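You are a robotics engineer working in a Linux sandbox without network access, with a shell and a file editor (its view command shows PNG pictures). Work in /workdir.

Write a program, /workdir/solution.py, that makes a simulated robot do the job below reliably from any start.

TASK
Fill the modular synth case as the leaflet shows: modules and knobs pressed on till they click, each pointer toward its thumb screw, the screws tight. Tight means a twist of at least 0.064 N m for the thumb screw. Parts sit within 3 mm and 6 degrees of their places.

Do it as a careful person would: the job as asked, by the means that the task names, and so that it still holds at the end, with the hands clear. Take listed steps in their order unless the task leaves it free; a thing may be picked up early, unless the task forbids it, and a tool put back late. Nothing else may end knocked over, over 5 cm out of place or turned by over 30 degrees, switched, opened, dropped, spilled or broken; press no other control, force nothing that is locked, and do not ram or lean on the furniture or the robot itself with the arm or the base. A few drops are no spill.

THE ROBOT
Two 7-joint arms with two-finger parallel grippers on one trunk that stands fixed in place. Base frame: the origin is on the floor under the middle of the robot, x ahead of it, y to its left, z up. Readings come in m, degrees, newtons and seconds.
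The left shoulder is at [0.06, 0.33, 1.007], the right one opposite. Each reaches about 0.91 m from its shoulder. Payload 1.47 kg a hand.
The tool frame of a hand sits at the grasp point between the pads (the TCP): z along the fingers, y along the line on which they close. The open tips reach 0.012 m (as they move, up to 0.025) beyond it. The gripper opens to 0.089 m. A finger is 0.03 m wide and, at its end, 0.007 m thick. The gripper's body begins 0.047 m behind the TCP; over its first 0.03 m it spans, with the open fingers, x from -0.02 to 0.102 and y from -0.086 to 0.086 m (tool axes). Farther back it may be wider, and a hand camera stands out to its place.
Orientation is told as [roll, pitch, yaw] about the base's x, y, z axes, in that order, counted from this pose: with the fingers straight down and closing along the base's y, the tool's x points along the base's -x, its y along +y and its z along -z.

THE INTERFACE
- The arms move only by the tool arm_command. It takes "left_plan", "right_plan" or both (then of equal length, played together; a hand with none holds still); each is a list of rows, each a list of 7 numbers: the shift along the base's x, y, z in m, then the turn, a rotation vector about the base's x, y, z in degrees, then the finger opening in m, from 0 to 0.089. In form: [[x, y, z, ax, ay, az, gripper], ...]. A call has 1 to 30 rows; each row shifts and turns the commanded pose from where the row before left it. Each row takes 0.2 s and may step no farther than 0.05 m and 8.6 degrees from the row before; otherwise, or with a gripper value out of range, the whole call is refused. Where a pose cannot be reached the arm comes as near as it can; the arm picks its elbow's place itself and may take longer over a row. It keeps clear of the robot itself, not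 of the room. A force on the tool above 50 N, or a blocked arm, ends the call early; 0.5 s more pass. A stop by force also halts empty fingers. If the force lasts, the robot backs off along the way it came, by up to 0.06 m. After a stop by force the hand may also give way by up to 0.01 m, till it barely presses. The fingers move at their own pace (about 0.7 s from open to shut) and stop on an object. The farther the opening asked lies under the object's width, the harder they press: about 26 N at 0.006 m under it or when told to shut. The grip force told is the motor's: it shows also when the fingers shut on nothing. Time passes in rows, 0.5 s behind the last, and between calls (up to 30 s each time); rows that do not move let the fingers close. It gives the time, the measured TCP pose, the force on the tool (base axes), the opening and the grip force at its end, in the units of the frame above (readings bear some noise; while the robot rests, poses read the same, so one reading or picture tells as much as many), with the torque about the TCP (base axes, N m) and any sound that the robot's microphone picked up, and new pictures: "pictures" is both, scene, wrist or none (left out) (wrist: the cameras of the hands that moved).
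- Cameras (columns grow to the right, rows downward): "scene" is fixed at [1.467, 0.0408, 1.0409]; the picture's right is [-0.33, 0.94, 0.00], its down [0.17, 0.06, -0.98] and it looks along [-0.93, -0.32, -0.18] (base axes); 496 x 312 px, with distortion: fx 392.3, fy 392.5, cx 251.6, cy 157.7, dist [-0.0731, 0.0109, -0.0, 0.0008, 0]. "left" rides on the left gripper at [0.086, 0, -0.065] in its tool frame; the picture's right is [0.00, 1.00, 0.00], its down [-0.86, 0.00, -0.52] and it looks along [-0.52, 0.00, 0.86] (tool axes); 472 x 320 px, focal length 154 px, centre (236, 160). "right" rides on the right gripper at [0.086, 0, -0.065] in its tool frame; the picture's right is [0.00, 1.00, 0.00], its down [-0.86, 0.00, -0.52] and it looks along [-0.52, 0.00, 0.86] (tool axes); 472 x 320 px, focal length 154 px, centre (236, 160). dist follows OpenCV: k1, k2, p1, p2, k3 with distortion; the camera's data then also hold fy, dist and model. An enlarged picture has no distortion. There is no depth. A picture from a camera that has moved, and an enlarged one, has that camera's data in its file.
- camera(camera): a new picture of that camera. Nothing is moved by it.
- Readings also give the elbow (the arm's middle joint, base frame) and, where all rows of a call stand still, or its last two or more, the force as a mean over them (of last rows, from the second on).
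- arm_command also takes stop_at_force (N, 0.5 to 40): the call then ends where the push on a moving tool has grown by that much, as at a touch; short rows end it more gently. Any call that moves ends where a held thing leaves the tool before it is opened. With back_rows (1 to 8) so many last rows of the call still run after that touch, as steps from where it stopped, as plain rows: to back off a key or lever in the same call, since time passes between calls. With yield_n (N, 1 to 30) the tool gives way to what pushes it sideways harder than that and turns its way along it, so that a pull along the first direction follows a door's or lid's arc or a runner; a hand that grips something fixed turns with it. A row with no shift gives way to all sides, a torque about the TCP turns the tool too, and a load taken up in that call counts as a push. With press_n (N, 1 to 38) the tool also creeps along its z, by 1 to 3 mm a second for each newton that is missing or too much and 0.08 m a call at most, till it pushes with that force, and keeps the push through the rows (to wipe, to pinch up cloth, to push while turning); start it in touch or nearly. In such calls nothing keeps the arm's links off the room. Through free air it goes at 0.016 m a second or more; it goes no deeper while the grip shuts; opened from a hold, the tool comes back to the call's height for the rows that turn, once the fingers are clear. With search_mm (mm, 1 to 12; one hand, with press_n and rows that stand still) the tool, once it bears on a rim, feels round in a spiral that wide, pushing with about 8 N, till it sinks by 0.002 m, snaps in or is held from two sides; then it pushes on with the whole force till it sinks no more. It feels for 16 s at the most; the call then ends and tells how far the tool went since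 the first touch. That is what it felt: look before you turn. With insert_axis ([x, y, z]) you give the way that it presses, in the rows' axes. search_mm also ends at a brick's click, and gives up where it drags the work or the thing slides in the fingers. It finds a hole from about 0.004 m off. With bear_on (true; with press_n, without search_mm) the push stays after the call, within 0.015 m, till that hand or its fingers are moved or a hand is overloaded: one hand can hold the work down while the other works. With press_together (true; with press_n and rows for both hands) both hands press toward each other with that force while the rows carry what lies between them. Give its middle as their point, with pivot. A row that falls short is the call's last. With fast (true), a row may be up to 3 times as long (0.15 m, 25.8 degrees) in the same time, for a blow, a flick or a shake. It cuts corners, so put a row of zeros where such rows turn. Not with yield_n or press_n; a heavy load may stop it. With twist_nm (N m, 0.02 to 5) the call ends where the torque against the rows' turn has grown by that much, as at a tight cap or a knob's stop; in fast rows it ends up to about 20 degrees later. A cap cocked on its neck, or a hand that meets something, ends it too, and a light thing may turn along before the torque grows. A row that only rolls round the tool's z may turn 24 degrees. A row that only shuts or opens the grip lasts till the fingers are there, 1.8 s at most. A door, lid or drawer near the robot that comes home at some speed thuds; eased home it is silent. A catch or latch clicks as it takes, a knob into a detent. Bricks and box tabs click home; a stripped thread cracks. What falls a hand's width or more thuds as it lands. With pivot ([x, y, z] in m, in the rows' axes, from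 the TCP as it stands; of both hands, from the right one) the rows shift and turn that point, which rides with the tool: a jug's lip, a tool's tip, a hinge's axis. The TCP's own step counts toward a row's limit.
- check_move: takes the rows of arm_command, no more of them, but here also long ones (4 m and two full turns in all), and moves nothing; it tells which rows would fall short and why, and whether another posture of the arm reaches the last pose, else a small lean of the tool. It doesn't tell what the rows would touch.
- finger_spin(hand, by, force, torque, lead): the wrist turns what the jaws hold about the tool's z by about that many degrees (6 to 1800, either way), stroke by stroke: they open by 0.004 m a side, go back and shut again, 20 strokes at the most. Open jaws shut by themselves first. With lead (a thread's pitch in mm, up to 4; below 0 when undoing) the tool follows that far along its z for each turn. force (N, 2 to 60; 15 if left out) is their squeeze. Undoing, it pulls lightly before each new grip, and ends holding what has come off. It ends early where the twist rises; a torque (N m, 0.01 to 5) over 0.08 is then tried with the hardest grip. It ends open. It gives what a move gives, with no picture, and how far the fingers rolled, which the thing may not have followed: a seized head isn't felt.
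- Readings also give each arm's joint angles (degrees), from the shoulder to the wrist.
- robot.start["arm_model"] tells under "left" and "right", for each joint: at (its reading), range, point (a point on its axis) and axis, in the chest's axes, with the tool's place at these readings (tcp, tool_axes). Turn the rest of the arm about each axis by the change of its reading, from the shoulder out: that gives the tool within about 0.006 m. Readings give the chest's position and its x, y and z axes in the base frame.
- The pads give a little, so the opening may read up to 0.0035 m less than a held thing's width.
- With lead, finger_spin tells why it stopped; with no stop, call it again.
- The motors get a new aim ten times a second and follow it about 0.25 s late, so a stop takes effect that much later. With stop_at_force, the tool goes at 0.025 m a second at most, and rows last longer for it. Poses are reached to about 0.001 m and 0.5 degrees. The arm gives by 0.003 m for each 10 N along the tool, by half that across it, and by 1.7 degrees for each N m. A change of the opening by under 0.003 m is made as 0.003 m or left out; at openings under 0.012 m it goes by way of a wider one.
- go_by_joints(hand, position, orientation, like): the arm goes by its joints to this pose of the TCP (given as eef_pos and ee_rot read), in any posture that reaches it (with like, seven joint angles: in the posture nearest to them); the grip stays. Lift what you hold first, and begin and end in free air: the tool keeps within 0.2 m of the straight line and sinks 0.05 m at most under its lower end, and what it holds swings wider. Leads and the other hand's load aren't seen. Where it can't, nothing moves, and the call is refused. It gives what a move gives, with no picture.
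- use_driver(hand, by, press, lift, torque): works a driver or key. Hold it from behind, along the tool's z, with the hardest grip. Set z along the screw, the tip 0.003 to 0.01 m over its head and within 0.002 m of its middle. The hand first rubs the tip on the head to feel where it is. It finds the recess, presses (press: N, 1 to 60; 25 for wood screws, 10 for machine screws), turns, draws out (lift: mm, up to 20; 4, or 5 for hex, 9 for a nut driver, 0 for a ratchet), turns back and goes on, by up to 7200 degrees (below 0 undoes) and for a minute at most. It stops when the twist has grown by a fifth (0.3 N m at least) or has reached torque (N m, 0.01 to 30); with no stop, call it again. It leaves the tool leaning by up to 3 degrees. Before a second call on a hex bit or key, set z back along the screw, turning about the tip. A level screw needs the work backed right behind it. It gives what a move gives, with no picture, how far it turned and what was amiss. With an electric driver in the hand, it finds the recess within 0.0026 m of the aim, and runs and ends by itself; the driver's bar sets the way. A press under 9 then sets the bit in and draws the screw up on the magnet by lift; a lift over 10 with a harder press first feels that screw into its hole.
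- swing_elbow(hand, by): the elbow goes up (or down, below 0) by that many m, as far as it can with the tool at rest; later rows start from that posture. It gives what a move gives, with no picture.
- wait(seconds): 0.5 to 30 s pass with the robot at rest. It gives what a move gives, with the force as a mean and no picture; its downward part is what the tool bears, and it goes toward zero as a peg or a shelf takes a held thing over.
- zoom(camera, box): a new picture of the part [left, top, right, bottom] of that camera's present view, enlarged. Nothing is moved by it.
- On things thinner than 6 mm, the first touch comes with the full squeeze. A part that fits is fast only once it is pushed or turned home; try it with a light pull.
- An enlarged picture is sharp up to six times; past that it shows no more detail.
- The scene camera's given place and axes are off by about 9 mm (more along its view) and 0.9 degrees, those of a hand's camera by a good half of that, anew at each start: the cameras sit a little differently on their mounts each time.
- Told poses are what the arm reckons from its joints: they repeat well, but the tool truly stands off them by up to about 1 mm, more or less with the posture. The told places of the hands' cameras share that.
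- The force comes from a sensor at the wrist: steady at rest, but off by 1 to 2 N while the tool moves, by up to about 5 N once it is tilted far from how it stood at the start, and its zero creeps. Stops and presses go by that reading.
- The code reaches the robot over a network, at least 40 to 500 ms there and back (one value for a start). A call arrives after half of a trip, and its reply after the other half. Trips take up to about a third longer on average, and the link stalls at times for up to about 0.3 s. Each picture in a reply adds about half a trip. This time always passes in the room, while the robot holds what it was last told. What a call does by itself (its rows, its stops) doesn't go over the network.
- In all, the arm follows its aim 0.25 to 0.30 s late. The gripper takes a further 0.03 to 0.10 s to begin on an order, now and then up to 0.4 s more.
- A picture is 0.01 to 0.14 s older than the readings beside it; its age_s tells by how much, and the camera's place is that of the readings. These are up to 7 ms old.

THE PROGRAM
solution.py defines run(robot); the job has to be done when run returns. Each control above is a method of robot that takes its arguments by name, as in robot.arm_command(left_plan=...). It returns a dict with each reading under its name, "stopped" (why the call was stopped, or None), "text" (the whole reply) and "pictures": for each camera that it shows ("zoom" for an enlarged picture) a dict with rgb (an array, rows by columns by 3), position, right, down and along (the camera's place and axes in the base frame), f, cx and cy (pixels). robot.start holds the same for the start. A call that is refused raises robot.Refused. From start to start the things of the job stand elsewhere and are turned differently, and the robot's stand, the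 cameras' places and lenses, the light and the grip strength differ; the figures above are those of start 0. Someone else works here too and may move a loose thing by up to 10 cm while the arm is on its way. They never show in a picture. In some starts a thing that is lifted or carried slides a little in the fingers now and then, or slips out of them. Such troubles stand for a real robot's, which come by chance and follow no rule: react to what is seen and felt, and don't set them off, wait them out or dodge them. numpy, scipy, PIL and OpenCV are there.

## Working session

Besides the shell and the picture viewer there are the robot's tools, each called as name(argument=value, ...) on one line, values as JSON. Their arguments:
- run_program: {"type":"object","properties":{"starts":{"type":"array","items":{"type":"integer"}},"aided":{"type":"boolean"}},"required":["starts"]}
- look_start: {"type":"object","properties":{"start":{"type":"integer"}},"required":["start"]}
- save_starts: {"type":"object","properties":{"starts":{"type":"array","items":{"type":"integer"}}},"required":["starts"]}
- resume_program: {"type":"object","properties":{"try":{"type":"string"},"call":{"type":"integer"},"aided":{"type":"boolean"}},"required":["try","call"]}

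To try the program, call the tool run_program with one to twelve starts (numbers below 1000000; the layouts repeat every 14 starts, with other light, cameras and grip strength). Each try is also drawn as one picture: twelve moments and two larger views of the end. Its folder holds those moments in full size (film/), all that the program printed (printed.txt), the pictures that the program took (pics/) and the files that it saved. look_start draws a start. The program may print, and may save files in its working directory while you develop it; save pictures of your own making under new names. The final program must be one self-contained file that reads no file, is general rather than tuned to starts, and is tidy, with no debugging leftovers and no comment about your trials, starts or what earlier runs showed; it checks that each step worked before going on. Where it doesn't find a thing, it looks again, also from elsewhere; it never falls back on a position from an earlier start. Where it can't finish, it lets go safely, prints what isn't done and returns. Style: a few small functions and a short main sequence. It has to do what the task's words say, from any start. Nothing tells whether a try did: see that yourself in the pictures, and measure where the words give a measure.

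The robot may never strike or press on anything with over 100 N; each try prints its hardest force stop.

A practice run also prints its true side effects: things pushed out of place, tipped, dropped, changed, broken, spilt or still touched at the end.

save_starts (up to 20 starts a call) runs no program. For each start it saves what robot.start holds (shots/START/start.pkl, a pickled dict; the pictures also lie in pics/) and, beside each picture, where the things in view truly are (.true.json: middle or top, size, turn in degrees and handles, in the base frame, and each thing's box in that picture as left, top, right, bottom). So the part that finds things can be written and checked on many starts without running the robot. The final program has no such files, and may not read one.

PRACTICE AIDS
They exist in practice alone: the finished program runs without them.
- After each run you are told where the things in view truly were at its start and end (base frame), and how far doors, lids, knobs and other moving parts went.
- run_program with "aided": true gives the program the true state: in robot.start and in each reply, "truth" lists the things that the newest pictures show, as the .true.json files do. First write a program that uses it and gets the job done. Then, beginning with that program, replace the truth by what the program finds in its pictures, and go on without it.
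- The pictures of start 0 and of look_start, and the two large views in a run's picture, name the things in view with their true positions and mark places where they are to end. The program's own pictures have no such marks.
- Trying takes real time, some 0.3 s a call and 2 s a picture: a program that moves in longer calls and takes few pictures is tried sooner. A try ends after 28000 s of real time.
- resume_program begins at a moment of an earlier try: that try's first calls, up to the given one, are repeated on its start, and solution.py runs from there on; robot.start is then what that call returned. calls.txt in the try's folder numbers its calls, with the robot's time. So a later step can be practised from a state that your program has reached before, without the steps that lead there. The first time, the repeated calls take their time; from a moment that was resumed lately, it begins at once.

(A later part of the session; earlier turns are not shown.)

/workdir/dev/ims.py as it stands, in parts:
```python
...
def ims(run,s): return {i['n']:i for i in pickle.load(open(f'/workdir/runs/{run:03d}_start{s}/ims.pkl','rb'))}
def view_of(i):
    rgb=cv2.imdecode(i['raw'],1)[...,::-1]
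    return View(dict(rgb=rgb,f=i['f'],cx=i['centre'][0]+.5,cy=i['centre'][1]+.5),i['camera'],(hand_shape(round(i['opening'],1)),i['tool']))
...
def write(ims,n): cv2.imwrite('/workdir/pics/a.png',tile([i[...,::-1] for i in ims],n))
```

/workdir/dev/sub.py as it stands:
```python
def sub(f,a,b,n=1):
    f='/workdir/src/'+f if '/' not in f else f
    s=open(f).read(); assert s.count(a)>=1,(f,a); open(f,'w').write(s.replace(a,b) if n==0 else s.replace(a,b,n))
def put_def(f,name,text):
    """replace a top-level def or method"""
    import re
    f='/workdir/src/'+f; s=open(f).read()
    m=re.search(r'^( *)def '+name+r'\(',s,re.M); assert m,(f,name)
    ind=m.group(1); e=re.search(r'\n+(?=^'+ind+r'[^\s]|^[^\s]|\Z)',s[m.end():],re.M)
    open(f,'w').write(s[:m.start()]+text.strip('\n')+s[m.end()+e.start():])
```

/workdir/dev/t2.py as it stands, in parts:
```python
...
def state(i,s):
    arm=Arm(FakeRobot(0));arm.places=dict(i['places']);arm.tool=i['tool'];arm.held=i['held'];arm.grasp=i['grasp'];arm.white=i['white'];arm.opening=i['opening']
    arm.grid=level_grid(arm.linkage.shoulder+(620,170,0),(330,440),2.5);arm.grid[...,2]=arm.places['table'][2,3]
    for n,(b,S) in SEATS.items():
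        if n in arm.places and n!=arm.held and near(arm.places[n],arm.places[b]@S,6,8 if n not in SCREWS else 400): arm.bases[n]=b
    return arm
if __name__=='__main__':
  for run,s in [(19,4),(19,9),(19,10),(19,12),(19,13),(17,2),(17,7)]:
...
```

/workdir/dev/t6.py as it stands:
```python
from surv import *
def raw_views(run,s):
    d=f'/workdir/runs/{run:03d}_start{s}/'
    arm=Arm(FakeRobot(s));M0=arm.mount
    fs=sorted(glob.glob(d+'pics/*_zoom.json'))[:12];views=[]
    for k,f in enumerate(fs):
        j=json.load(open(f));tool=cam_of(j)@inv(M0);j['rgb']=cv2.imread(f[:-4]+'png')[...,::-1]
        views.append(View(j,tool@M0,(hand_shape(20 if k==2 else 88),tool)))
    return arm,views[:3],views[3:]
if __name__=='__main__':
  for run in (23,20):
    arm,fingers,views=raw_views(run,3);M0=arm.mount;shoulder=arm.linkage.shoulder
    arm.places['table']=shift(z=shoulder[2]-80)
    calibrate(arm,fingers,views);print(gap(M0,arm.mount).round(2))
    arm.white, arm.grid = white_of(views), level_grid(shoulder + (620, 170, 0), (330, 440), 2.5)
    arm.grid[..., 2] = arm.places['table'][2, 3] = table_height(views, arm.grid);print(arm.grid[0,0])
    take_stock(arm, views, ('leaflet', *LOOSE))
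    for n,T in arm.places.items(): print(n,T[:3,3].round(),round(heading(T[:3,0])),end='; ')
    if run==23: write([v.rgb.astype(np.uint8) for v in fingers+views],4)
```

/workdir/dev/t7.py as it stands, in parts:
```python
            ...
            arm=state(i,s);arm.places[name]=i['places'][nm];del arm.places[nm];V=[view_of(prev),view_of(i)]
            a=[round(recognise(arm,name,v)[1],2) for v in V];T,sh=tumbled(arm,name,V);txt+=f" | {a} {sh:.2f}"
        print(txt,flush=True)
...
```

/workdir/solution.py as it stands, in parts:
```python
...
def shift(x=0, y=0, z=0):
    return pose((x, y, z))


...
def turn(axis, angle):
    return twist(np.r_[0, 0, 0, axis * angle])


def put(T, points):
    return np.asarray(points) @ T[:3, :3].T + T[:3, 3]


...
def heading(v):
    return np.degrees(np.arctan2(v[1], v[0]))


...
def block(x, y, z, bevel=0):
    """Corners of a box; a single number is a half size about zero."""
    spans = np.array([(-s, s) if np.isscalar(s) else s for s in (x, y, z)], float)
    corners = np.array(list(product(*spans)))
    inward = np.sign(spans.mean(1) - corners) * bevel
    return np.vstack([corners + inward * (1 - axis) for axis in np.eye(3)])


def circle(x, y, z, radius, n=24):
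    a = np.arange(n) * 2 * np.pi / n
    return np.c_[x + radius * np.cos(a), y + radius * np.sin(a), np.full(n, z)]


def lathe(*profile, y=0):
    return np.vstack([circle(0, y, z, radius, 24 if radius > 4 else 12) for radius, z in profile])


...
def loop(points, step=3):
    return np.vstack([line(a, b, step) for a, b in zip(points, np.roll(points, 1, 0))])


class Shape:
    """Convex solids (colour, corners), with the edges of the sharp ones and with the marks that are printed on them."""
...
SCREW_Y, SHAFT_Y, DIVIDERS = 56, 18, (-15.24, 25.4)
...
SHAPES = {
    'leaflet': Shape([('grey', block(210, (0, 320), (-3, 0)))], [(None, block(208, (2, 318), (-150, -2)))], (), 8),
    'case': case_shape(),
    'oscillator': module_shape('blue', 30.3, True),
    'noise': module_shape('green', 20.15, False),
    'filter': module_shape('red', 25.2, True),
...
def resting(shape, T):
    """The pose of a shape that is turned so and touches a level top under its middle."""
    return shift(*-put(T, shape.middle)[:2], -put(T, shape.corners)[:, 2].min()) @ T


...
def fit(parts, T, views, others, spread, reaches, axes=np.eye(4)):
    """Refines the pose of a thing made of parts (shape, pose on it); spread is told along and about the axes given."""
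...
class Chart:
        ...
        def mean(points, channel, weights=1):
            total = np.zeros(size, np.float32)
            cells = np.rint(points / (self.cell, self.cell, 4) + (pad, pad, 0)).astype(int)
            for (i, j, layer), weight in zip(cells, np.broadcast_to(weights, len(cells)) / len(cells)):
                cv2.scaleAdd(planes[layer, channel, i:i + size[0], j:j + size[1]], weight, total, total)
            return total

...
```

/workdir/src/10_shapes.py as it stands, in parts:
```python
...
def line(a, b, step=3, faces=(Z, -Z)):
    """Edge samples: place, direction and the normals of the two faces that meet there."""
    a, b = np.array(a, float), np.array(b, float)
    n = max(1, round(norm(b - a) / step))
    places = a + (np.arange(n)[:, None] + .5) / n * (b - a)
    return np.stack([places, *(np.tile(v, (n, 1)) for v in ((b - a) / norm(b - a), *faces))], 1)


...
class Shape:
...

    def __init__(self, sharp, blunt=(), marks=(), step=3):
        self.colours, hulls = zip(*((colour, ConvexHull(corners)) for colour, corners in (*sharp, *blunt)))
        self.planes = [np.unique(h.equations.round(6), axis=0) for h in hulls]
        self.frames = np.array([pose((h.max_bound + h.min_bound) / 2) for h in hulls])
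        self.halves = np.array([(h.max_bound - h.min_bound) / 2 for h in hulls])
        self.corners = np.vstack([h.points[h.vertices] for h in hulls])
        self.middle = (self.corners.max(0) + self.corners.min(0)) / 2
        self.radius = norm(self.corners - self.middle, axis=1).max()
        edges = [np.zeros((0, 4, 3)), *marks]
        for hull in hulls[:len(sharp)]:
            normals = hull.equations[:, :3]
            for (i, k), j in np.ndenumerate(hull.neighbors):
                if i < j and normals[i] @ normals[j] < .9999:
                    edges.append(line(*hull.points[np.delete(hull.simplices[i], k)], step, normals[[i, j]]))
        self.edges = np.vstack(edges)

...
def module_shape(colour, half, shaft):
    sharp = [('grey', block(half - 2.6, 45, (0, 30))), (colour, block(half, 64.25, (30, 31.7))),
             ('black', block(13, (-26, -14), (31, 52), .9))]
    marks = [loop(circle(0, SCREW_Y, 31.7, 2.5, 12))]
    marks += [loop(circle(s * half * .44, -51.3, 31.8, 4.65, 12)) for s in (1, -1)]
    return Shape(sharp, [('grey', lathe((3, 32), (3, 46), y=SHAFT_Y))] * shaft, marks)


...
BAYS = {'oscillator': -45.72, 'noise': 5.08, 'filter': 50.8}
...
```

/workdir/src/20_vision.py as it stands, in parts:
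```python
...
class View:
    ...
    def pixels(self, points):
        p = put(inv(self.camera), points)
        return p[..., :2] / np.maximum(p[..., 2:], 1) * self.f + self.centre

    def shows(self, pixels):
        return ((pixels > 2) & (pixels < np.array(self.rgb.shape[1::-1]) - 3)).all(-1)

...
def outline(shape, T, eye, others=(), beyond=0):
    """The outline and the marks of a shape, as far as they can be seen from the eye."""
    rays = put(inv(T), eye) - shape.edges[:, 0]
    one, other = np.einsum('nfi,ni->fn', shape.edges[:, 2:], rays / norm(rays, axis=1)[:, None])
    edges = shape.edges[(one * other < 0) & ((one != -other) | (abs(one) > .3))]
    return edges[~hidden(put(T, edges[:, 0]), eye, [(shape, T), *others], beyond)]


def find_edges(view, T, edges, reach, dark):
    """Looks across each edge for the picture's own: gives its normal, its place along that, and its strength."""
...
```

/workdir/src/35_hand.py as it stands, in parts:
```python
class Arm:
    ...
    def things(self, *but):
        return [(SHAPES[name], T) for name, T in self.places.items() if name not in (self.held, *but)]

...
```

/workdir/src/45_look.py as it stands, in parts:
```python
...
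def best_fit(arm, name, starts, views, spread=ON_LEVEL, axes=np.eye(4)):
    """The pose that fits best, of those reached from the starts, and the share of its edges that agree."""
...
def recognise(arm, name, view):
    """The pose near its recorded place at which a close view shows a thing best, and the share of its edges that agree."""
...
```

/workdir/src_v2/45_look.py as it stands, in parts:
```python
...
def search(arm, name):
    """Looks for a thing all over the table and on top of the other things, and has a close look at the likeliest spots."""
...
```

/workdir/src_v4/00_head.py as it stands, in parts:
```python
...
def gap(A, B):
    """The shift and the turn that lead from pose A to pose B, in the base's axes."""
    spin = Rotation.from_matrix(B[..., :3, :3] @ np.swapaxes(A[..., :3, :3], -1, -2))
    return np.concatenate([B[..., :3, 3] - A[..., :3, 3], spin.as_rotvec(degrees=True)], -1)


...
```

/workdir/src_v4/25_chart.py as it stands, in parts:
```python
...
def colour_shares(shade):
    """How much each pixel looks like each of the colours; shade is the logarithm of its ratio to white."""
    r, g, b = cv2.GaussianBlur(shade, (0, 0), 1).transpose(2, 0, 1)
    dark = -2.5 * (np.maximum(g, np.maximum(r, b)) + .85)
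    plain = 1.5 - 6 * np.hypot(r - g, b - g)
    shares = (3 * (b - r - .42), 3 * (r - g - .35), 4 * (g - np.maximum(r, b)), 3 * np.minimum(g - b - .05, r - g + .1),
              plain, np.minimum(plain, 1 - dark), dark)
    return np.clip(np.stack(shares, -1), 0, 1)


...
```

View /workdir/pics/a.png

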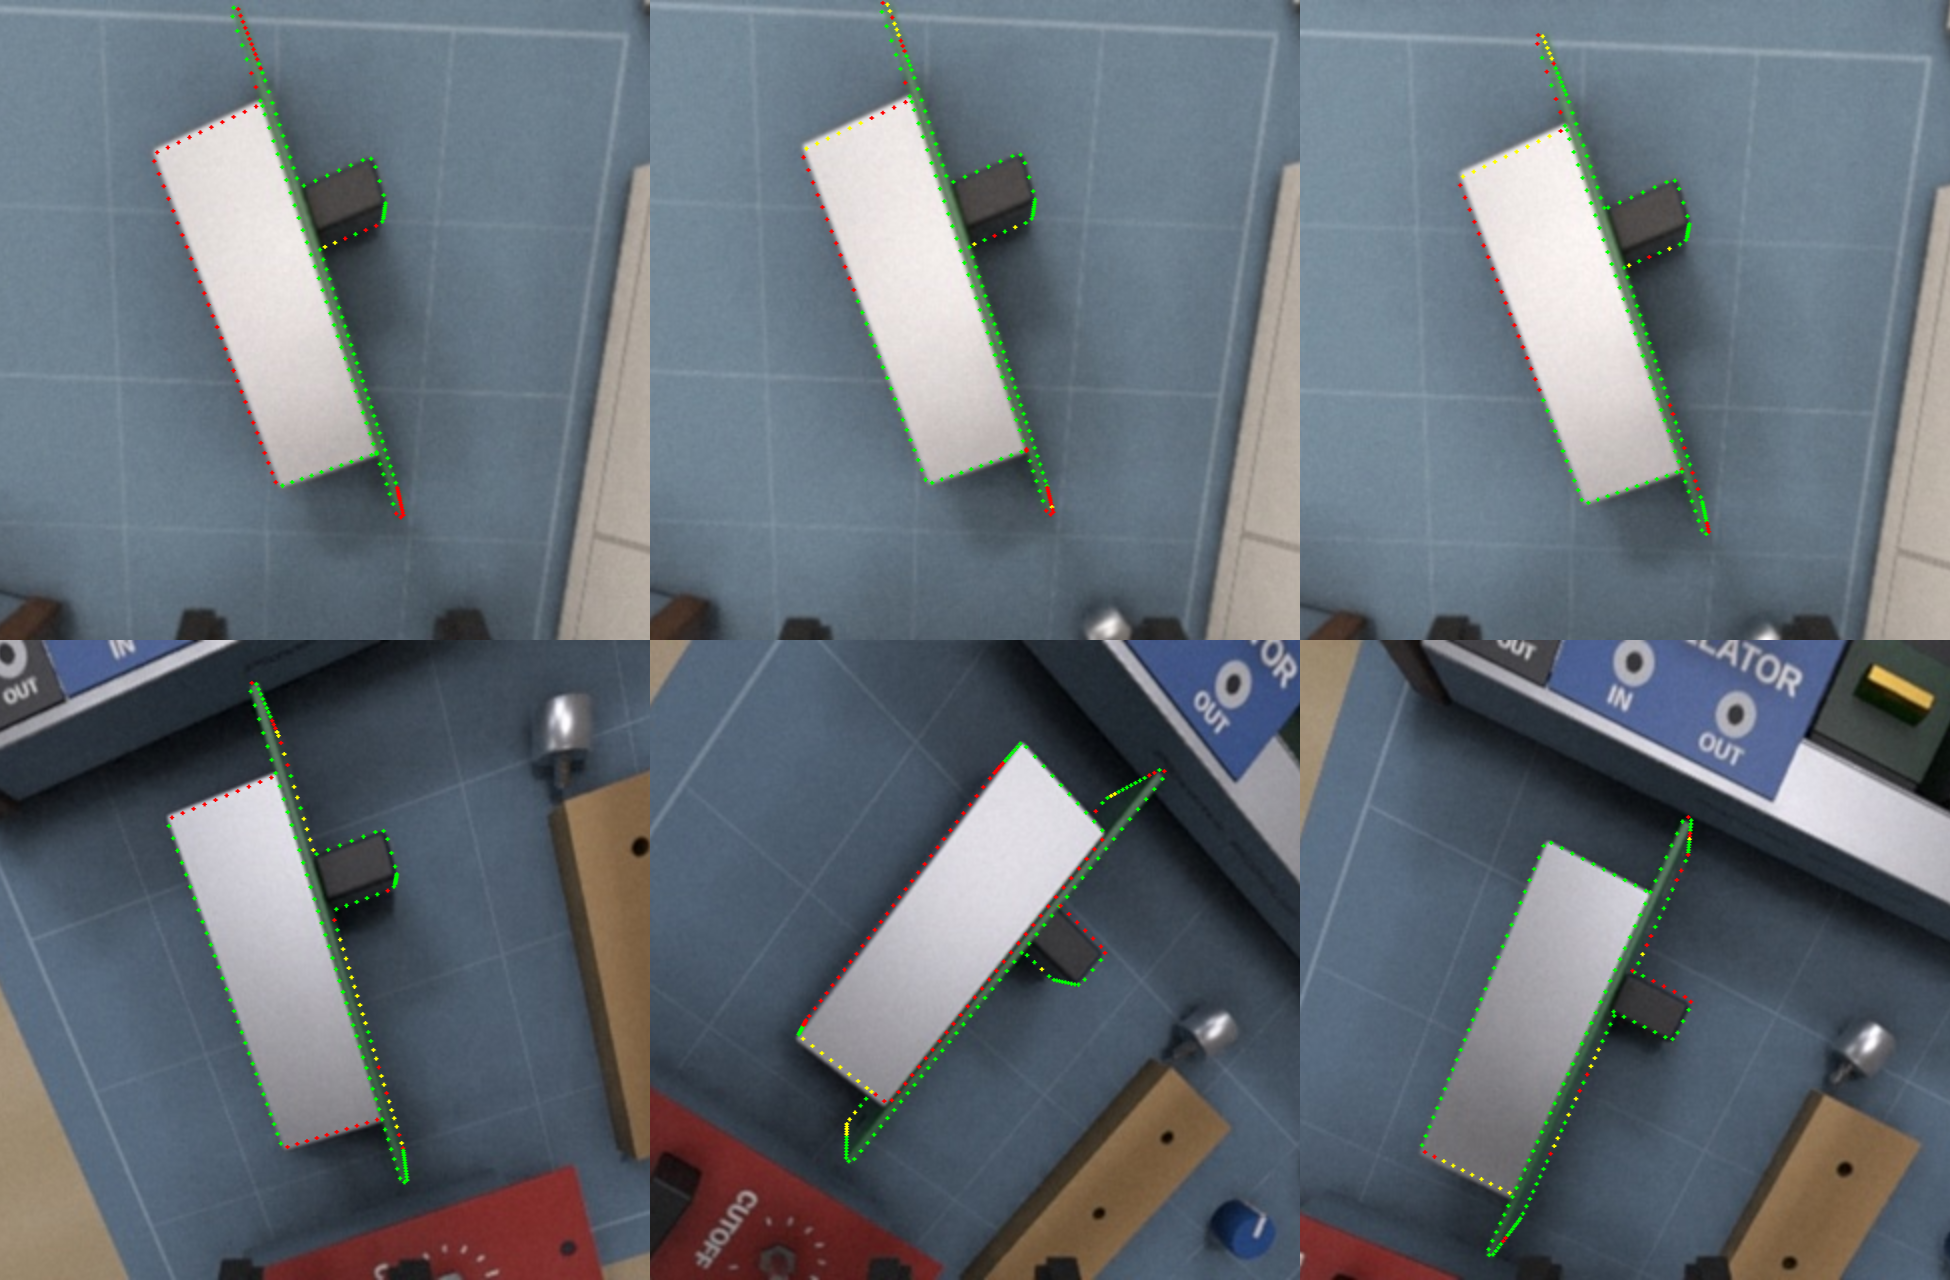

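```bash
cd /workdir && ls runs/027_start22 runs/027_start22/film | head -40; ls runs/027_start22/pics | tail -3; grep -rl '"middle"' runs/027_start22 | head -3
```

```text
runs/027_start22:
calls.txt
film
film.png
ims.pkl
pics
printed.txt
solution.py
surveys.pkl
trace.txt

runs/027_start22/film:
00_0s.png
01_24s.png
02_43s.png
03_101s.png
04_131s.png
05_168s.png
06_202s.png
07_252s.png
08_318s.png
09_395s.png
10_468s.png
11_570s.png
296_zoom.png
308_zoom.json
308_zoom.png
```

```bash
cd /workdir/dev && cat > t12.py <<'E'
from t2 import *
import glob,re
np.set_printoptions(precision=2,suppress=True)
S=[]
for d in sorted(glob.glob('/workdir/runs/02[3-7]_start*/ims.pkl')):
    run,s=map(int,re.search(r'(\d+)_start(\d+)',d).groups())
    for i in ims(run,s).values():
        if i['name'] in BAYS and not i['held'] and i['T'] is not None and abs(i['T'][2,2])<.3 and i['share']>.55:
            S.append((run,s,i['n'],i['name'],round(i['share'],2)))
print(len(S),S)
out=[cv2.imdecode(ims(r,s)[n]['jpg'],1)[...,::-1] for r,s,n,_,_ in S[:24]]
write(out,6)
E
python t12.py
```

```text
105 [(24, 14, 93, 'filter', np.float32(0.92)), (24, 14, 94, 'filter', np.float32(0.87)), (24, 16, 77, 'noise', np.float32(0.72)), (24, 16, 78, 'noise', np.float32(0.62)), (24, 16, 80, 'noise', np.float32(0.79)), (24, 16, 81, 'noise', np.float32(0.78)), (24, 17, 74, 'oscillator', np.float32(0.63)), (24, 17, 78, 'oscillator', np.float32(0.62)), (24, 17, 82, 'oscillator', np.float32(0.62)), (24, 17, 136, 'oscillator', np.float32(0.65)), (24, 17, 137, 'oscillator', np.float32(0.55)), (24, 17, 138, 'oscillator', np.float32(0.62)), (24, 17, 200, 'oscillator', np.float32(0.64)), (24, 17, 266, 'oscillator', np.float32(0.65)), (24, 17, 270, 'oscillator', np.float32(0.62)), (24, 17, 391, 'oscillator', np.float32(0.6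)), (24, 17, 395, 'oscillator', np.float32(0.62)), (24, 22, 190, 'oscillator', np.float32(0.6)), (24, 22, 248, 'oscillator', np.float32(0.57)), (24, 22, 249, 'oscillator', np.float32(0.56)), (24, 22, 256, 'oscillator', np.float32(0.65)), (24, 22, 316, 'oscillator', np.float32(0.63)), (24, 22, 318, 'oscillator', np.float32(0.58)), (24, 22, 323, 'oscillator', np.float32(0.59)), (24, 22, 373, 'oscillator', np.float32(0.59)), (24, 22, 376, 'oscillator', np.float32(0.55)), (24, 22, 379, 'oscillator', np.float32(0.57)), (24, 22, 380, 'oscillator', np.float32(0.65)), (24, 25, 80, 'oscillator', np.float32(0.62)), (24, 25, 82, 'oscillator', np.float32(0.64)), (24, 25, 87, 'oscillator', np.float32(0.59)), (24, 25, 137, 'oscillator', np.float32(0.57)), (24, 25, 141, 'oscillator', np.float32(0.66)), (24, 25, 146, 'oscillator', np.float32(0.56)), (24, 25, 256, 'oscillator', np.float32(0.67)), (24, 25, 265, 'oscillator', np.float32(0.56)), (24, 25, 318, 'oscillator', np.float32(0.62)), (24, 25, 321, 'oscillator', np.float32(0.57)), (24, 25, 325, 'oscillator', np.float32(0.58)), (24, 25, 378, 'oscillator', np.float32(0.64)), (25, 17, 149, 'noise', np.float32(0.88)), (25, 17, 150, 'noise', np.float32(0.84)), (25, 17, 197, 'noise', np.float32(0.84)), (25, 17, 273, 'noise', np.float32(0.9)), (25, 17, 346, 'noise', np.float32(0.61)), (25, 17, 349, 'noise', np.float32(0.72)), (25, 17, 421, 'noise', np.float32(0.57)), (25, 17, 424, 'noise', np.float32(0.79)), (25, 17, 495, 'noise', np.float32(0.63)), (25, 17, 498, 'noise', np.float32(0.82)), (25, 22, 71, 'noise', np.float32(0.74)), (25, 22, 77, 'noise', np.float32(0.66)), (25, 22, 79, 'noise', np.float32(0.93)), (25, 22, 80, 'noise', np.float32(0.74)), (25, 22, 117, 'noise', np.float32(0.9)), (25, 22, 118, 'noise', np.float32(0.58)), (25, 25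, 68, 'noise', np.float32(0.86)), (25, 25, 69, 'noise', np.float32(0.82)), (27, 14, 122, 'filter', np.float32(0.81)), (27, 14, 124, 'filter', np.float32(0.81)), (27, 14, 126, 'filter', np.float32(0.83)), (27, 14, 128, 'filter', np.float32(0.81)), (27, 14, 130, 'filter', np.float32(0.82)), (27, 16, 96, 'noise', np.float32(0.71)), (27, 16, 97, 'noise', np.float32(0.66)), (27, 16, 99, 'noise', np.float32(0.82)), (27, 16, 100, 'noise', np.float32(0.85)), (27, 17, 99, 'noise', np.float32(0.87)), (27, 17, 100, 'noise', np.float32(0.86)), (27, 22, 103, 'noise', np.float32(0.73)), (27, 22, 106, 'noise', np.float32(0.79)), (27, 22, 107, 'noise', np.float32(0.65)), (27, 22, 109, 'noise', np.float32(0.76)), (27, 22, 110, 'noise', np.float32(0.62)), (27, 22, 112, 'noise', np.float32(0.76)), (27, 22, 113, 'noise', np.float32(0.72)), (27, 22, 115, 'noise', np.float32(0.71)), (27, 22, 116, 'noise', np.float32(0.56)), (27, 22, 118, 'noise', np.float32(0.83)), (27, 22, 119, 'noise', np.float32(0.58)), (27, 22, 121, 'noise', np.float32(0.85)), (27, 22, 122, 'noise', np.float32(0.73)), (27, 25, 101, 'noise', np.float32(0.89)), (27, 25, 102, 'noise', np.float32(0.73)), (27, 32, 95, 'noise', np.float32(0.78)), (27, 32, 96, 'noise', np.float32(0.81)), (27, 32, 97, 'noise', np.float32(0.72)), (27, 32, 99, 'noise', np.float32(0.66)), (27, 32, 118, 'noise', np.float32(0.64)), (27, 32, 121, 'noise', np.float32(0.84)), (27, 32, 123, 'noise', np.float32(0.68)), (27, 32, 142, 'noise', np.float32(0.66)), (27, 32, 145, 'noise', np.float32(0.59)), (27, 32, 155, 'noise', np.float32(0.81)), (27, 32, 157, 'noise', np.float32(0.67)), (27, 32, 176, 'noise', np.float32(0.76)), (27, 32, 177, 'noise', np.float32(0.79)), (27, 32, 210, 'filter', np.float32(0.55)), (27, 37, 124, 'oscillator', np.float32(0.55)), (27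, 37, 132, 'oscillator', np.float32(0.59)), (27, 37, 150, 'oscillator', np.float32(0.56)), (27, 37, 194, 'oscillator', np.float32(0.57)), (27, 37, 198, 'oscillator', np.float32(0.58)), (27, 37, 230, 'oscillator', np.float32(0.56)), (27, 37, 265, 'oscillator', np.float32(0.56))]
```

View /workdir/pics/a.png

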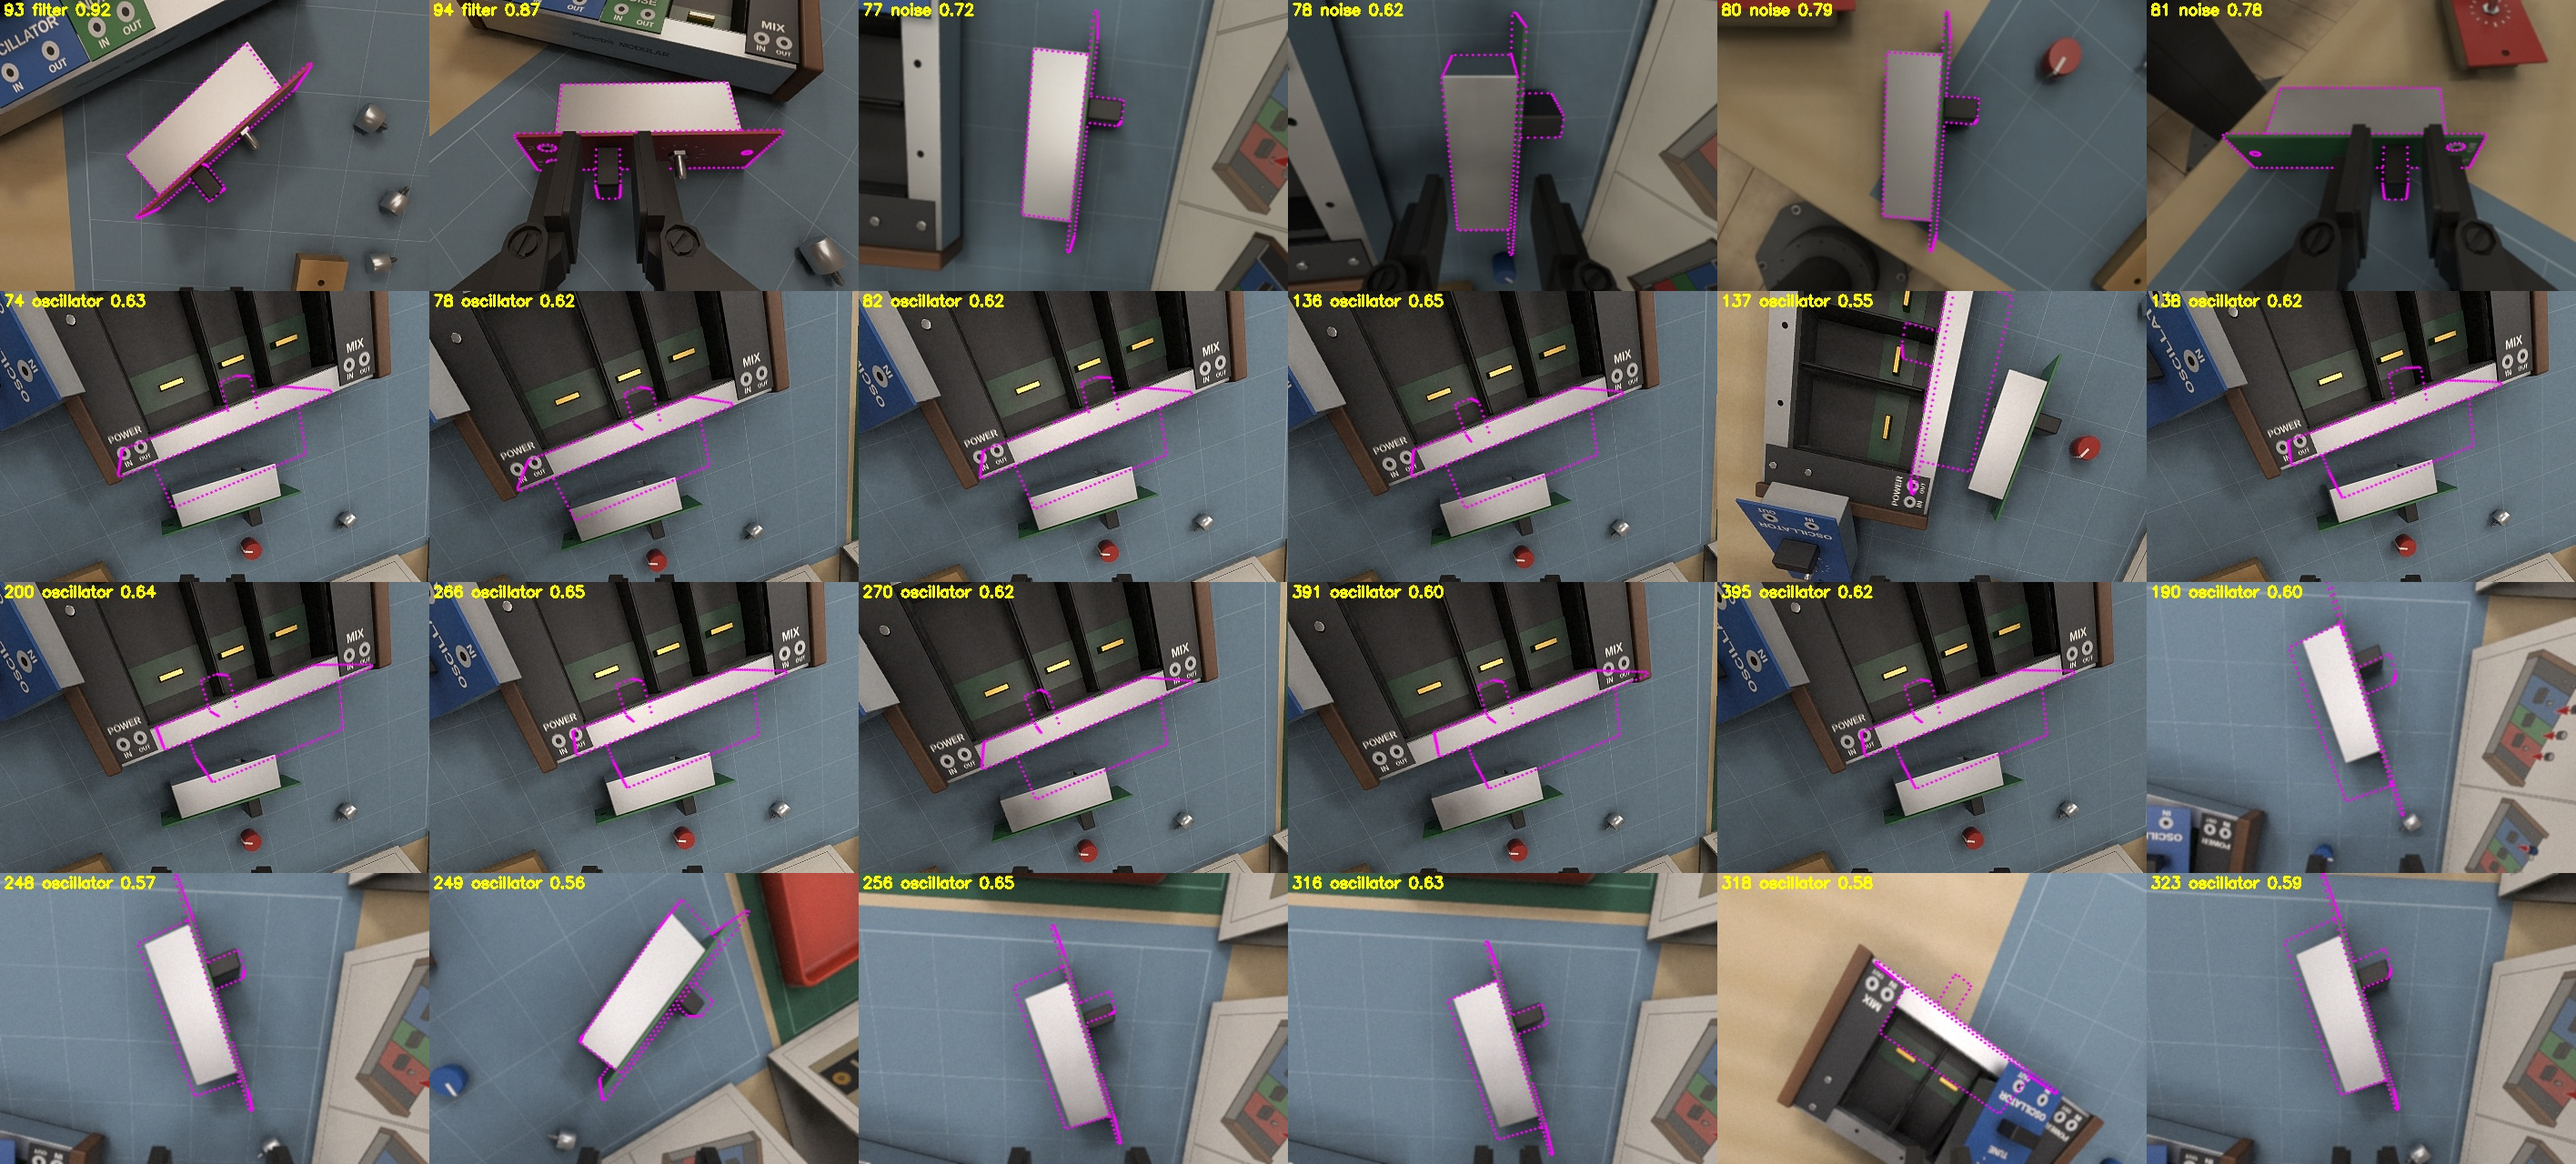

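```bash
cd /workdir/dev && cat > t13.py <<'E'
from t2 import *
import solution as sol
np.set_printoptions(precision=2,suppress=True)
L=[(24,14,93),(24,14,94),(24,16,77),(24,16,80),(24,16,81),(25,17,149),(25,17,150),(25,17,273),(25,22,79),(25,22,117),(25,25,68),(25,25,69),(27,16,99),(27,16,100),(27,17,99),(27,17,100),(27,25,101),(27,32,95),(27,32,118),(27,32,119),(27,32,121),(27,22,118),(27,22,121)]
D=[]
for r,s,n in L:
    i=ims(r,s)[n];D.append((i,state(i,s),view_of(i)))
def mk(colour,half,shaft,inset,ly,z0,hz=52,hx=13):
    sharp = [('grey', block(half - inset, ly, (z0, 30))), (colour, block(half, 64.25, (30, 31.7))),('black', block(hx, (-26, -14), (31, hz), .9))]
    marks = [loop(circle(0, SCREW_Y, 31.7, 2.5, 12))]+[loop(circle(s * half * .44, -51.3, 31.8, 4.65, 12)) for s in (1, -1)]
    return Shape(sharp, [('grey', lathe((3, 32), (3, 46), y=SHAFT_Y))] * shaft, marks)
def score(tilt=85,sink=0,inset=2.6,ly=45,z0=0,hz=52,hx=13):
    sh={'noise':mk('green',20.15,False,inset,ly,z0,hz,hx),'filter':mk('red',25.2,True,inset,ly,z0,hz,hx)};out=[]
    for i,arm,v in D:
        shape=sh[i['name']];T=i['T'];sg=-np.sign(T[2,0])
        R=turn(Z,heading(T[:,1])-90)@turn(Y,sg*tilt)
        S=shift(*put(T,SHAPES[i['name']].middle)[:2],arm.places['table'][2,3]-sink)@resting(shape,R)
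        F,share=fit([(shape,np.eye(4))],S,[v],[],(3,3,.01,.01,.01,5),(4,3,2,1,.6,.6))
        out.append(share)
    return np.array(out)
if __name__=='__main__':
    for k in [dict(),dict(sink=1),dict(sink=2),dict(sink=3),dict(tilt=87.5),dict(tilt=87.5,sink=1.3),dict(tilt=90),dict(tilt=90,sink=2.6),dict(tilt=82),dict(ly=44.5),dict(ly=45.5),dict(z0=.5),dict(z0=-.5),dict(inset=2),dict(inset=3.5),dict(hz=51.5),dict(hz=52.5),dict(hx=12),dict(hx=14)]:
        o=score(**k);print(k,o.mean().round(3),o.min().round(2))
E
python t13.py
```

```text
{} 0.787 0.37
{'sink': 1} 0.781 0.31
{'sink': 2} 0.749 0.32
{'sink': 3} 0.714 0.3
{'tilt': 87.5} 0.609 0.29
{'tilt': 87.5, 'sink': 1.3} 0.623 0.33
{'tilt': 90} 0.68 0.34
{'tilt': 90, 'sink': 2.6} 0.625 0.33
{'tilt': 82} 0.591 0.4
{'ly': 44.5} 0.778 0.32
{'ly': 45.5} 0.843 0.35
{'z0': 0.5} 0.779 0.37
{'z0': -0.5} 0.687 0.31
{'inset': 2} 0.731 0.35
{'inset': 3.5} 0.77 0.37
{'hz': 51.5} 0.801 0.36
{'hz': 52.5} 0.755 0.36
{'hx': 12} 0.791 0.34
{'hx': 14} 0.783 0.36
```

```bash
cd /workdir/dev && cat > t14.py <<'E'
from t13 import *
cur=dict(tilt=85,sink=0,inset=2.6,ly=45.5,z0=0,hz=52,hx=13);best=score(**cur).mean()
for rnd in range(2):
  for k,d in (('ly',.25),('z0',.2),('hz',.3),('inset',.3),('hx',.7),('tilt',.5),('sink',.5)):
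    for sg in (1,-1):
        while True:
            c=dict(cur);c[k]+=sg*d;o=score(**c).mean()
            if o>best+.001: cur,best=c,o
            else: break
  print(cur,best)
print(score(**cur))
E
python t14.py
```

```text
{'tilt': 85, 'sink': 0, 'inset': 2.6, 'ly': 45.5, 'z0': 0.2, 'hz': 51.7, 'hx': 13} 0.86376065
{'tilt': 85, 'sink': 0, 'inset': 2.6, 'ly': 45.5, 'z0': 0.2, 'hz': 51.7, 'hx': 13} 0.86376065
[0.95 0.93 0.81 0.92 0.76 0.98 0.94 0.35 0.97 0.93 0.92 0.94 0.92 0.89 0.99 0.95 0.93 0.85 0.77 0.62 0.88 0.78 0.89]
```

```bash
cd /workdir && python - <<'E'
import sys;sys.path.insert(0,'dev')
from sub import *
sub('10_shapes.py',"block(half - 2.6, 45, (0, 30))","block(half - 2.6, 45.5, (.15, 30))")
sub('10_shapes.py',"(31, 52), .9","(31, 51.7), .9")
E
./build.sh; cd dev; cat > t15.py <<'E'
from t2 import *
import sys
np.set_printoptions(precision=2,suppress=True)
L=[(24,14,93),(24,16,77),(24,16,80),(25,17,149),(25,22,79),(25,22,117),(25,25,68),(27,16,99),(27,17,99),(27,25,101),(27,32,95),(27,32,118),(27,32,119),(27,32,121),(27,22,103),(27,22,106),(27,22,109),(27,22,118)]
F=[(24,17,74),(24,17,136),(24,17,137),(24,17,200),(24,22,190),(24,22,256),(24,22,316),(24,22,318),(24,25,80),(24,25,141),(24,25,256),(27,37,132),(27,37,198)]
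out=[]
for r,s,n in L+F:
    i=ims(r,s)[n];arm=state(i,s);name=i['name'];v=view_of(i);shape=SHAPES[name];arm.bases.pop(name,0)
    arm.places[name]=shift(4,-4)@i['T']
    T,sh=recognise(arm,name,v)
    m=put(T,shape.middle)
    alts=[T@shift(y=d) for d in (-7,7)]+[T@shift(z=26)@turn(Z,180)@shift(z=-26)]
    print(r,s,n,name,round(sh,2),[round(float(best_fit(arm,name,[A],[v])[1]),2) for A in alts])
    im=np.ascontiguousarray(v.rgb.astype(np.uint8))
    for u,w in v.pixels(put(T,outline(shape,T,v.camera[:3,3],[v.hand])[:,0])): cv2.circle(im,(int(u*8),int(w*8)),9,(255,0,255),-1,cv2.LINE_AA,3)
    cv2.putText(im,f'{s} {n} {sh:.2f}',(4,26),0,.9,(255,255,0),2);out.append(cv2.resize(im,None,fx=.6,fy=.6,interpolation=cv2.INTER_AREA))
write(out,6)
E
python t15.py
```

```text
24 14 93 filter 0.94 [0.7, 0.65, 0.87]
24 16 77 noise 0.81 [0.61, 0.56, 0.73]
24 16 80 noise 0.92 [0.71, 0.62, 0.79]
25 17 149 noise 0.98 [0.8, 0.72, 0.88]
25 22 79 noise 0.97 [0.67, 0.78, 0.84]
25 22 117 noise 0.93 [0.68, 0.71, 0.85]
25 25 68 noise 0.93 [0.63, 0.63, 0.81]
27 16 99 noise 0.93 [0.71, 0.73, 0.81]
27 17 99 noise 0.98 [0.82, 0.68, 0.86]
27 25 101 noise 0.95 [0.72, 0.64, 0.85]
27 32 95 noise 0.86 [0.63, 0.67, 0.78]
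27 32 118 noise 0.78 [0.63, 0.55, 0.67]
27 32 119 noise 0.61 [0.4, 0.41, 0.55]
27 32 121 noise 0.88 [0.61, 0.64, 0.8]
27 22 103 noise 0.81 [0.79, 0.78, 0.73]
27 22 106 noise 0.83 [0.82, 0.74, 0.79]
27 22 109 noise 0.85 [0.74, 0.77, 0.75]
27 22 118 noise 0.88 [0.79, 0.75, 0.83]
24 17 74 oscillator 0.61 [0.62, 0.56, 0.58]
24 17 136 oscillator 0.64 [0.63, 0.66, 0.59]
24 17 137 oscillator 0.58 [0.53, 0.55, 0.55]
24 17 200 oscillator 0.64 [0.61, 0.6, 0.67]
24 22 190 oscillator 0.55 [0.57, 0.56, 0.56]
24 22 256 oscillator 0.64 [0.58, 0.64, 0.63]
24 22 316 oscillator 0.66 [0.66, 0.64, 0.65]
24 22 318 oscillator 0.5 [0.57, 0.48, 0.49]
24 25 80 oscillator 0.64 [0.38, 0.44, 0.49]
24 25 141 oscillator 0.56 [0.32, 0.52, 0.51]
24 25 256 oscillator 0.63 [0.5, 0.56, 0.61]
27 37 132 oscillator 0.54 [0.52, 0.47, 0.65]
27 37 198 oscillator 0.58 [0.48, 0.56, 0.57]
```

```bash
cd /workdir && cp solution.py dev/sol_a.py && python - <<'E'
import sys;sys.path.insert(0,'dev')
from sub import *
sub('10_shapes.py',"def __init__(self, sharp, blunt=(), marks=(), step=3):","def __init__(self, sharp, blunt=(), marks=(), step=3, most=99):")
sub('10_shapes.py',"""                    edges.append(line(*hull.points[np.delete(hull.simplices[i], k)], step, normals[[i, j]]))""",
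"""                    a, b = hull.points[np.delete(hull.simplices[i], k)]
                    edges.append(line(a, b, max(step, norm(b - a) / most), normals[[i, j]]))""")
sub('10_shapes.py',"* shaft, marks)","* shaft, marks, 2, 16)")
sub('25_chart.py',"plain, np.minimum(plain, 1 - dark), dark)","plain, np.minimum(plain, 1 - dark), np.maximum(dark, np.minimum(plain, dark + 1)))")
E
./build.sh; cd dev; python t15.py
```

```text
24 14 93 filter 0.91 [0.57, 0.49, 0.76]
24 16 77 noise 0.87 [0.56, 0.49, 0.67]
24 16 80 noise 0.96 [0.59, 0.56, 0.71]
25 17 149 noise 0.97 [0.57, 0.55, 0.79]
25 22 79 noise 0.96 [0.62, 0.63, 0.75]
25 22 117 noise 0.91 [0.52, 0.57, 0.76]
25 25 68 noise 0.95 [0.66, 0.5, 0.81]
27 16 99 noise 0.96 [0.59, 0.59, 0.75]
27 17 99 noise 0.97 [0.76, 0.56, 0.78]
27 25 101 noise 0.92 [0.69, 0.5, 0.81]
27 32 95 noise 0.87 [0.55, 0.58, 0.72]
27 32 118 noise 0.85 [0.55, 0.46, 0.62]
27 32 119 noise 0.7 [0.51, 0.49, 0.62]
27 32 121 noise 0.87 [0.48, 0.54, 0.76]
27 22 103 noise 0.82 [0.68, 0.66, 0.65]
27 22 106 noise 0.78 [0.65, 0.6, 0.7]
27 22 109 noise 0.83 [0.66, 0.64, 0.65]
27 22 118 noise 0.89 [0.68, 0.62, 0.71]
24 17 74 oscillator 0.57 [0.36, 0.46, 0.46]
24 17 136 oscillator 0.52 [0.37, 0.4, 0.51]
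24 17 137 oscillator 0.56 [0.47, 0.55, 0.48]
24 17 200 oscillator 0.56 [0.39, 0.4, 0.46]
24 22 190 oscillator 0.49 [0.4, 0.46, 0.5]
24 22 256 oscillator 0.47 [0.47, 0.41, 0.52]
24 22 316 oscillator 0.54 [0.51, 0.54, 0.57]
24 22 318 oscillator 0.51 [0.44, 0.42, 0.47]
24 25 80 oscillator 0.41 [0.36, 0.34, 0.47]
24 25 141 oscillator 0.52 [0.41, 0.44, 0.61]
24 25 256 oscillator 0.47 [0.45, 0.52, 0.41]
27 37 132 oscillator 0.49 [0.61, 0.39, 0.37]
27 37 198 oscillator 0.46 [0.41, 0.42, 0.45]
```

```bash
cd /workdir/dev && cat ims.py | head -30; cat t9.py; cat > t16.py <<'E'
from t2 import *
import glob,re,collections
np.set_printoptions(precision=2,suppress=True)
res=collections.defaultdict(list)
for d in sorted(glob.glob('/workdir/runs/02[1-7]_start*/ims.pkl'))[::2]:
    run,s=map(int,re.search(r'(\d+)_start(\d+)',d).groups())
    for i in ims(run,s).values():
        if i['name'] in (*BAYS,'case') and i['T'] is not None and i['share']>.55 and i['name'] in i['places'] and 'table' in i['places']:
            arm=state(i,s);name=i['name']
            kind='held' if i['held']==name else 'case' if name=='case' else 'seated' if name in arm.bases else 'upright' if i['T'][2,2]>.99 else 'other'
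            if kind=='other': continue
            if i['share']<.7 and kind=='upright' and len(i['starts'])>1: continue
            T,sh=best_fit(arm,name,[i['T']],[view_of(i)],*i['args'])
            g=gap(i['T']@shift(*SHAPES[name].middle),T@shift(*SHAPES[name].middle))
            res[kind].append((i['share'],sh,norm(g[:3]),norm(g[3:]),run,s,i['n']))
for k,v in res.items():
    v=np.array(v);print(k,len(v),'old',np.percentile(v[:,0],[0,5,50]),'new',np.percentile(v[:,1],[0,5,50]),'dp',np.percentile(v[:,2],[50,95,100]),'da',np.percentile(v[:,3],[50,95,100]))
    print('   worst',v[np.argsort(v[:,1])[:4]][:,[0,1,4,5,6]].tolist())
E
python t16.py
```

```text
from data import *
def ims(run,s): return {i['n']:i for i in pickle.load(open(f'/workdir/runs/{run:03d}_start{s}/ims.pkl','rb'))}
def view_of(i):
    rgb=cv2.imdecode(i['raw'],1)[...,::-1]
    return View(dict(rgb=rgb,f=i['f'],cx=i['centre'][0]+.5,cy=i['centre'][1]+.5),i['camera'],(hand_shape(round(i['opening'],1)),i['tool']))
def crop(v,P,half=110,k=3,gamma=.7,sets=()):
    im=overlay(v,sets,k,gamma);u,w=((v.pixels(P)+.5)*k).astype(int)
    im=np.pad(im,((half*k,)*2,(half*k,)*2,(0,0)))
    return im[w:w+2*half*k,u:u+2*half*k]
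def write(ims,n): cv2.imwrite('/workdir/pics/a.png',tile([i[...,::-1] for i in ims],n))
from t6 import *
import re
part=int(sys.argv[1]);seen=set()
for d in sorted(glob.glob('/workdir/runs/0*_start*'))[::-1]:
    run,s=map(int,re.findall(r'\d+',d))
    if run<15 or run in(18,21,22) or s in seen or s%2!=part: continue
    seen.add(s);t=time.time()
    arm,fingers,views=raw_views(run,s);shoulder=arm.linkage.shoulder;arm.places['table']=shift(z=shoulder[2]-80)
    calibrate(arm,fingers,views)
    arm.white, arm.grid = white_of(views), level_grid(shoulder + (620, 170, 0), (330, 440), 2.5)
    r=rough_height(views,arm.grid)
    find_table(arm,views);z=arm.grid[0,0,2]
    take_stock(arm, views, ('leaflet', *LOOSE))
    z2=arm.places['case'][2, 3] + calibrate(arm, fingers, views, ('case', 'block'))
    P=places_of(truths(s))
    err={n:min(norm(gap(arm.places[n]@shift(*SHAPES[n].middle),P[m]@shift(*SHAPES[n].middle))[:2]) for m in (SCREWS if n in SCREWS else [n]) if m in P) for n in (*LOOSE,'leaflet') if n in arm.places and n in P}
    print(run,s,round(r),round(z),round(z2,1),{n:round(e) for n,e in err.items() if e>6},round(time.time()-t),flush=True)
case 151 old [0.55 0.67 0.95] new [0.52 0.69 0.95] dp [0.07 0.3  0.76] da [0.01 0.06 0.33]
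   worst [[0.5794479250907898, 0.5158461332321167, 25.0, 17.0, 274.0], [0.5743650794029236, 0.550367534160614, 25.0, 17.0, 425.0], [0.5778431296348572, 0.5604117512702942, 25.0, 17.0, 198.0], [0.5812909007072449, 0.5695293545722961, 25.0, 22.0, 60.0]]
upright 65 old [0.68 0.72 0.85] new [0.58 0.69 0.88] dp [0.12 0.23 0.75] da [0.03 0.15 0.25]
   worst [[0.6836158037185669, 0.5793103575706482, 25.0, 14.0, 339.0], [0.7040131688117981, 0.6088624000549316, 27.0, 14.0, 108.0], [0.7594936490058899, 0.6666666865348816, 25.0, 22.0, 64.0], [0.7643312215805054, 0.6830986142158508, 24.0, 22.0, 49.0]]
held 52 old [0.76 0.79 0.86] new [0.71 0.77 0.86] dp [0.17 0.5  0.65] da [0.16 1.24 1.56]
   worst [[0.8127316832542419, 0.7108442783355713, 25.0, 22.0, 119.0], [0.7559321522712708, 0.7436881065368652, 25.0, 22.0, 78.0], [0.8172857761383057, 0.7716547846794128, 25.0, 22.0, 65.0], [0.8175675868988037, 0.7753623127937317, 25.0, 22.0, 59.0]]
seated 30 old [0.65 0.77 0.94] new [0.73 0.81 0.95] dp [0.1  0.36 1.19] da [0.04 0.33 0.35]
   worst [[0.7411642074584961, 0.7284768223762512, 27.0, 17.0, 195.0], [0.8536900877952576, 0.8070952892303467, 27.0, 32.0, 326.0], [0.8987341523170471, 0.8125, 27.0, 17.0, 217.0], [0.8083832263946533, 0.8180567026138306, 24.0, 14.0, 147.0]]
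```

```bash
cd /workdir/dev && cat > edgeviz.py <<'E'
from t2 import *
def edgeviz(v,name,F,others=(),k=2):
    shape=SHAPES[name];im=cv2.resize(v.rgb.astype(np.uint8),None,fx=k,fy=k)
    E=outline(shape,F,v.camera[:3,3],[v.hand,*others]);E=E[v.shows(v.pixels(put(F,E[:,0])))];w=max(2,.6*v.f/norm(put(F,shape.middle)-v.camera[:3,3]))
    ac,tg,wt=find_edges(v,F,E,w,False);px=v.pixels(put(F,E[:,0]));miss=(px*ac).sum(1)-tg
    for (u,y),m,q in zip(px*k+.5*(k-1),miss,wt): cv2.circle(im,(int(u*8),int(y*8)),14,(0,255,0) if abs(m)<w/2 and q>.4 else (255,0,0) if q>.4 else (255,255,0),-1,cv2.LINE_AA,3)
    return im
if __name__=='__main__':
    out=[]
    for a in sys.argv[1:]:
        r,s,n=map(int,a.split(','));i=ims(r,s)[n];arm=state(i,s);v=view_of(i)
        T,sh=best_fit(arm,i['name'],[i['T']],[v],*i['args']);im=edgeviz(v,i['name'],T,arm.things(i['name'],'table','wall','fence'))
        cv2.putText(im,f'{a} {sh:.2f}',(4,26),0,.9,(255,255,0),2);out.append(im)
    write(out,2)
E
python edgeviz.py 25,14,339 27,14,108 25,22,64 24,22,49
```

```text
(no output)
```

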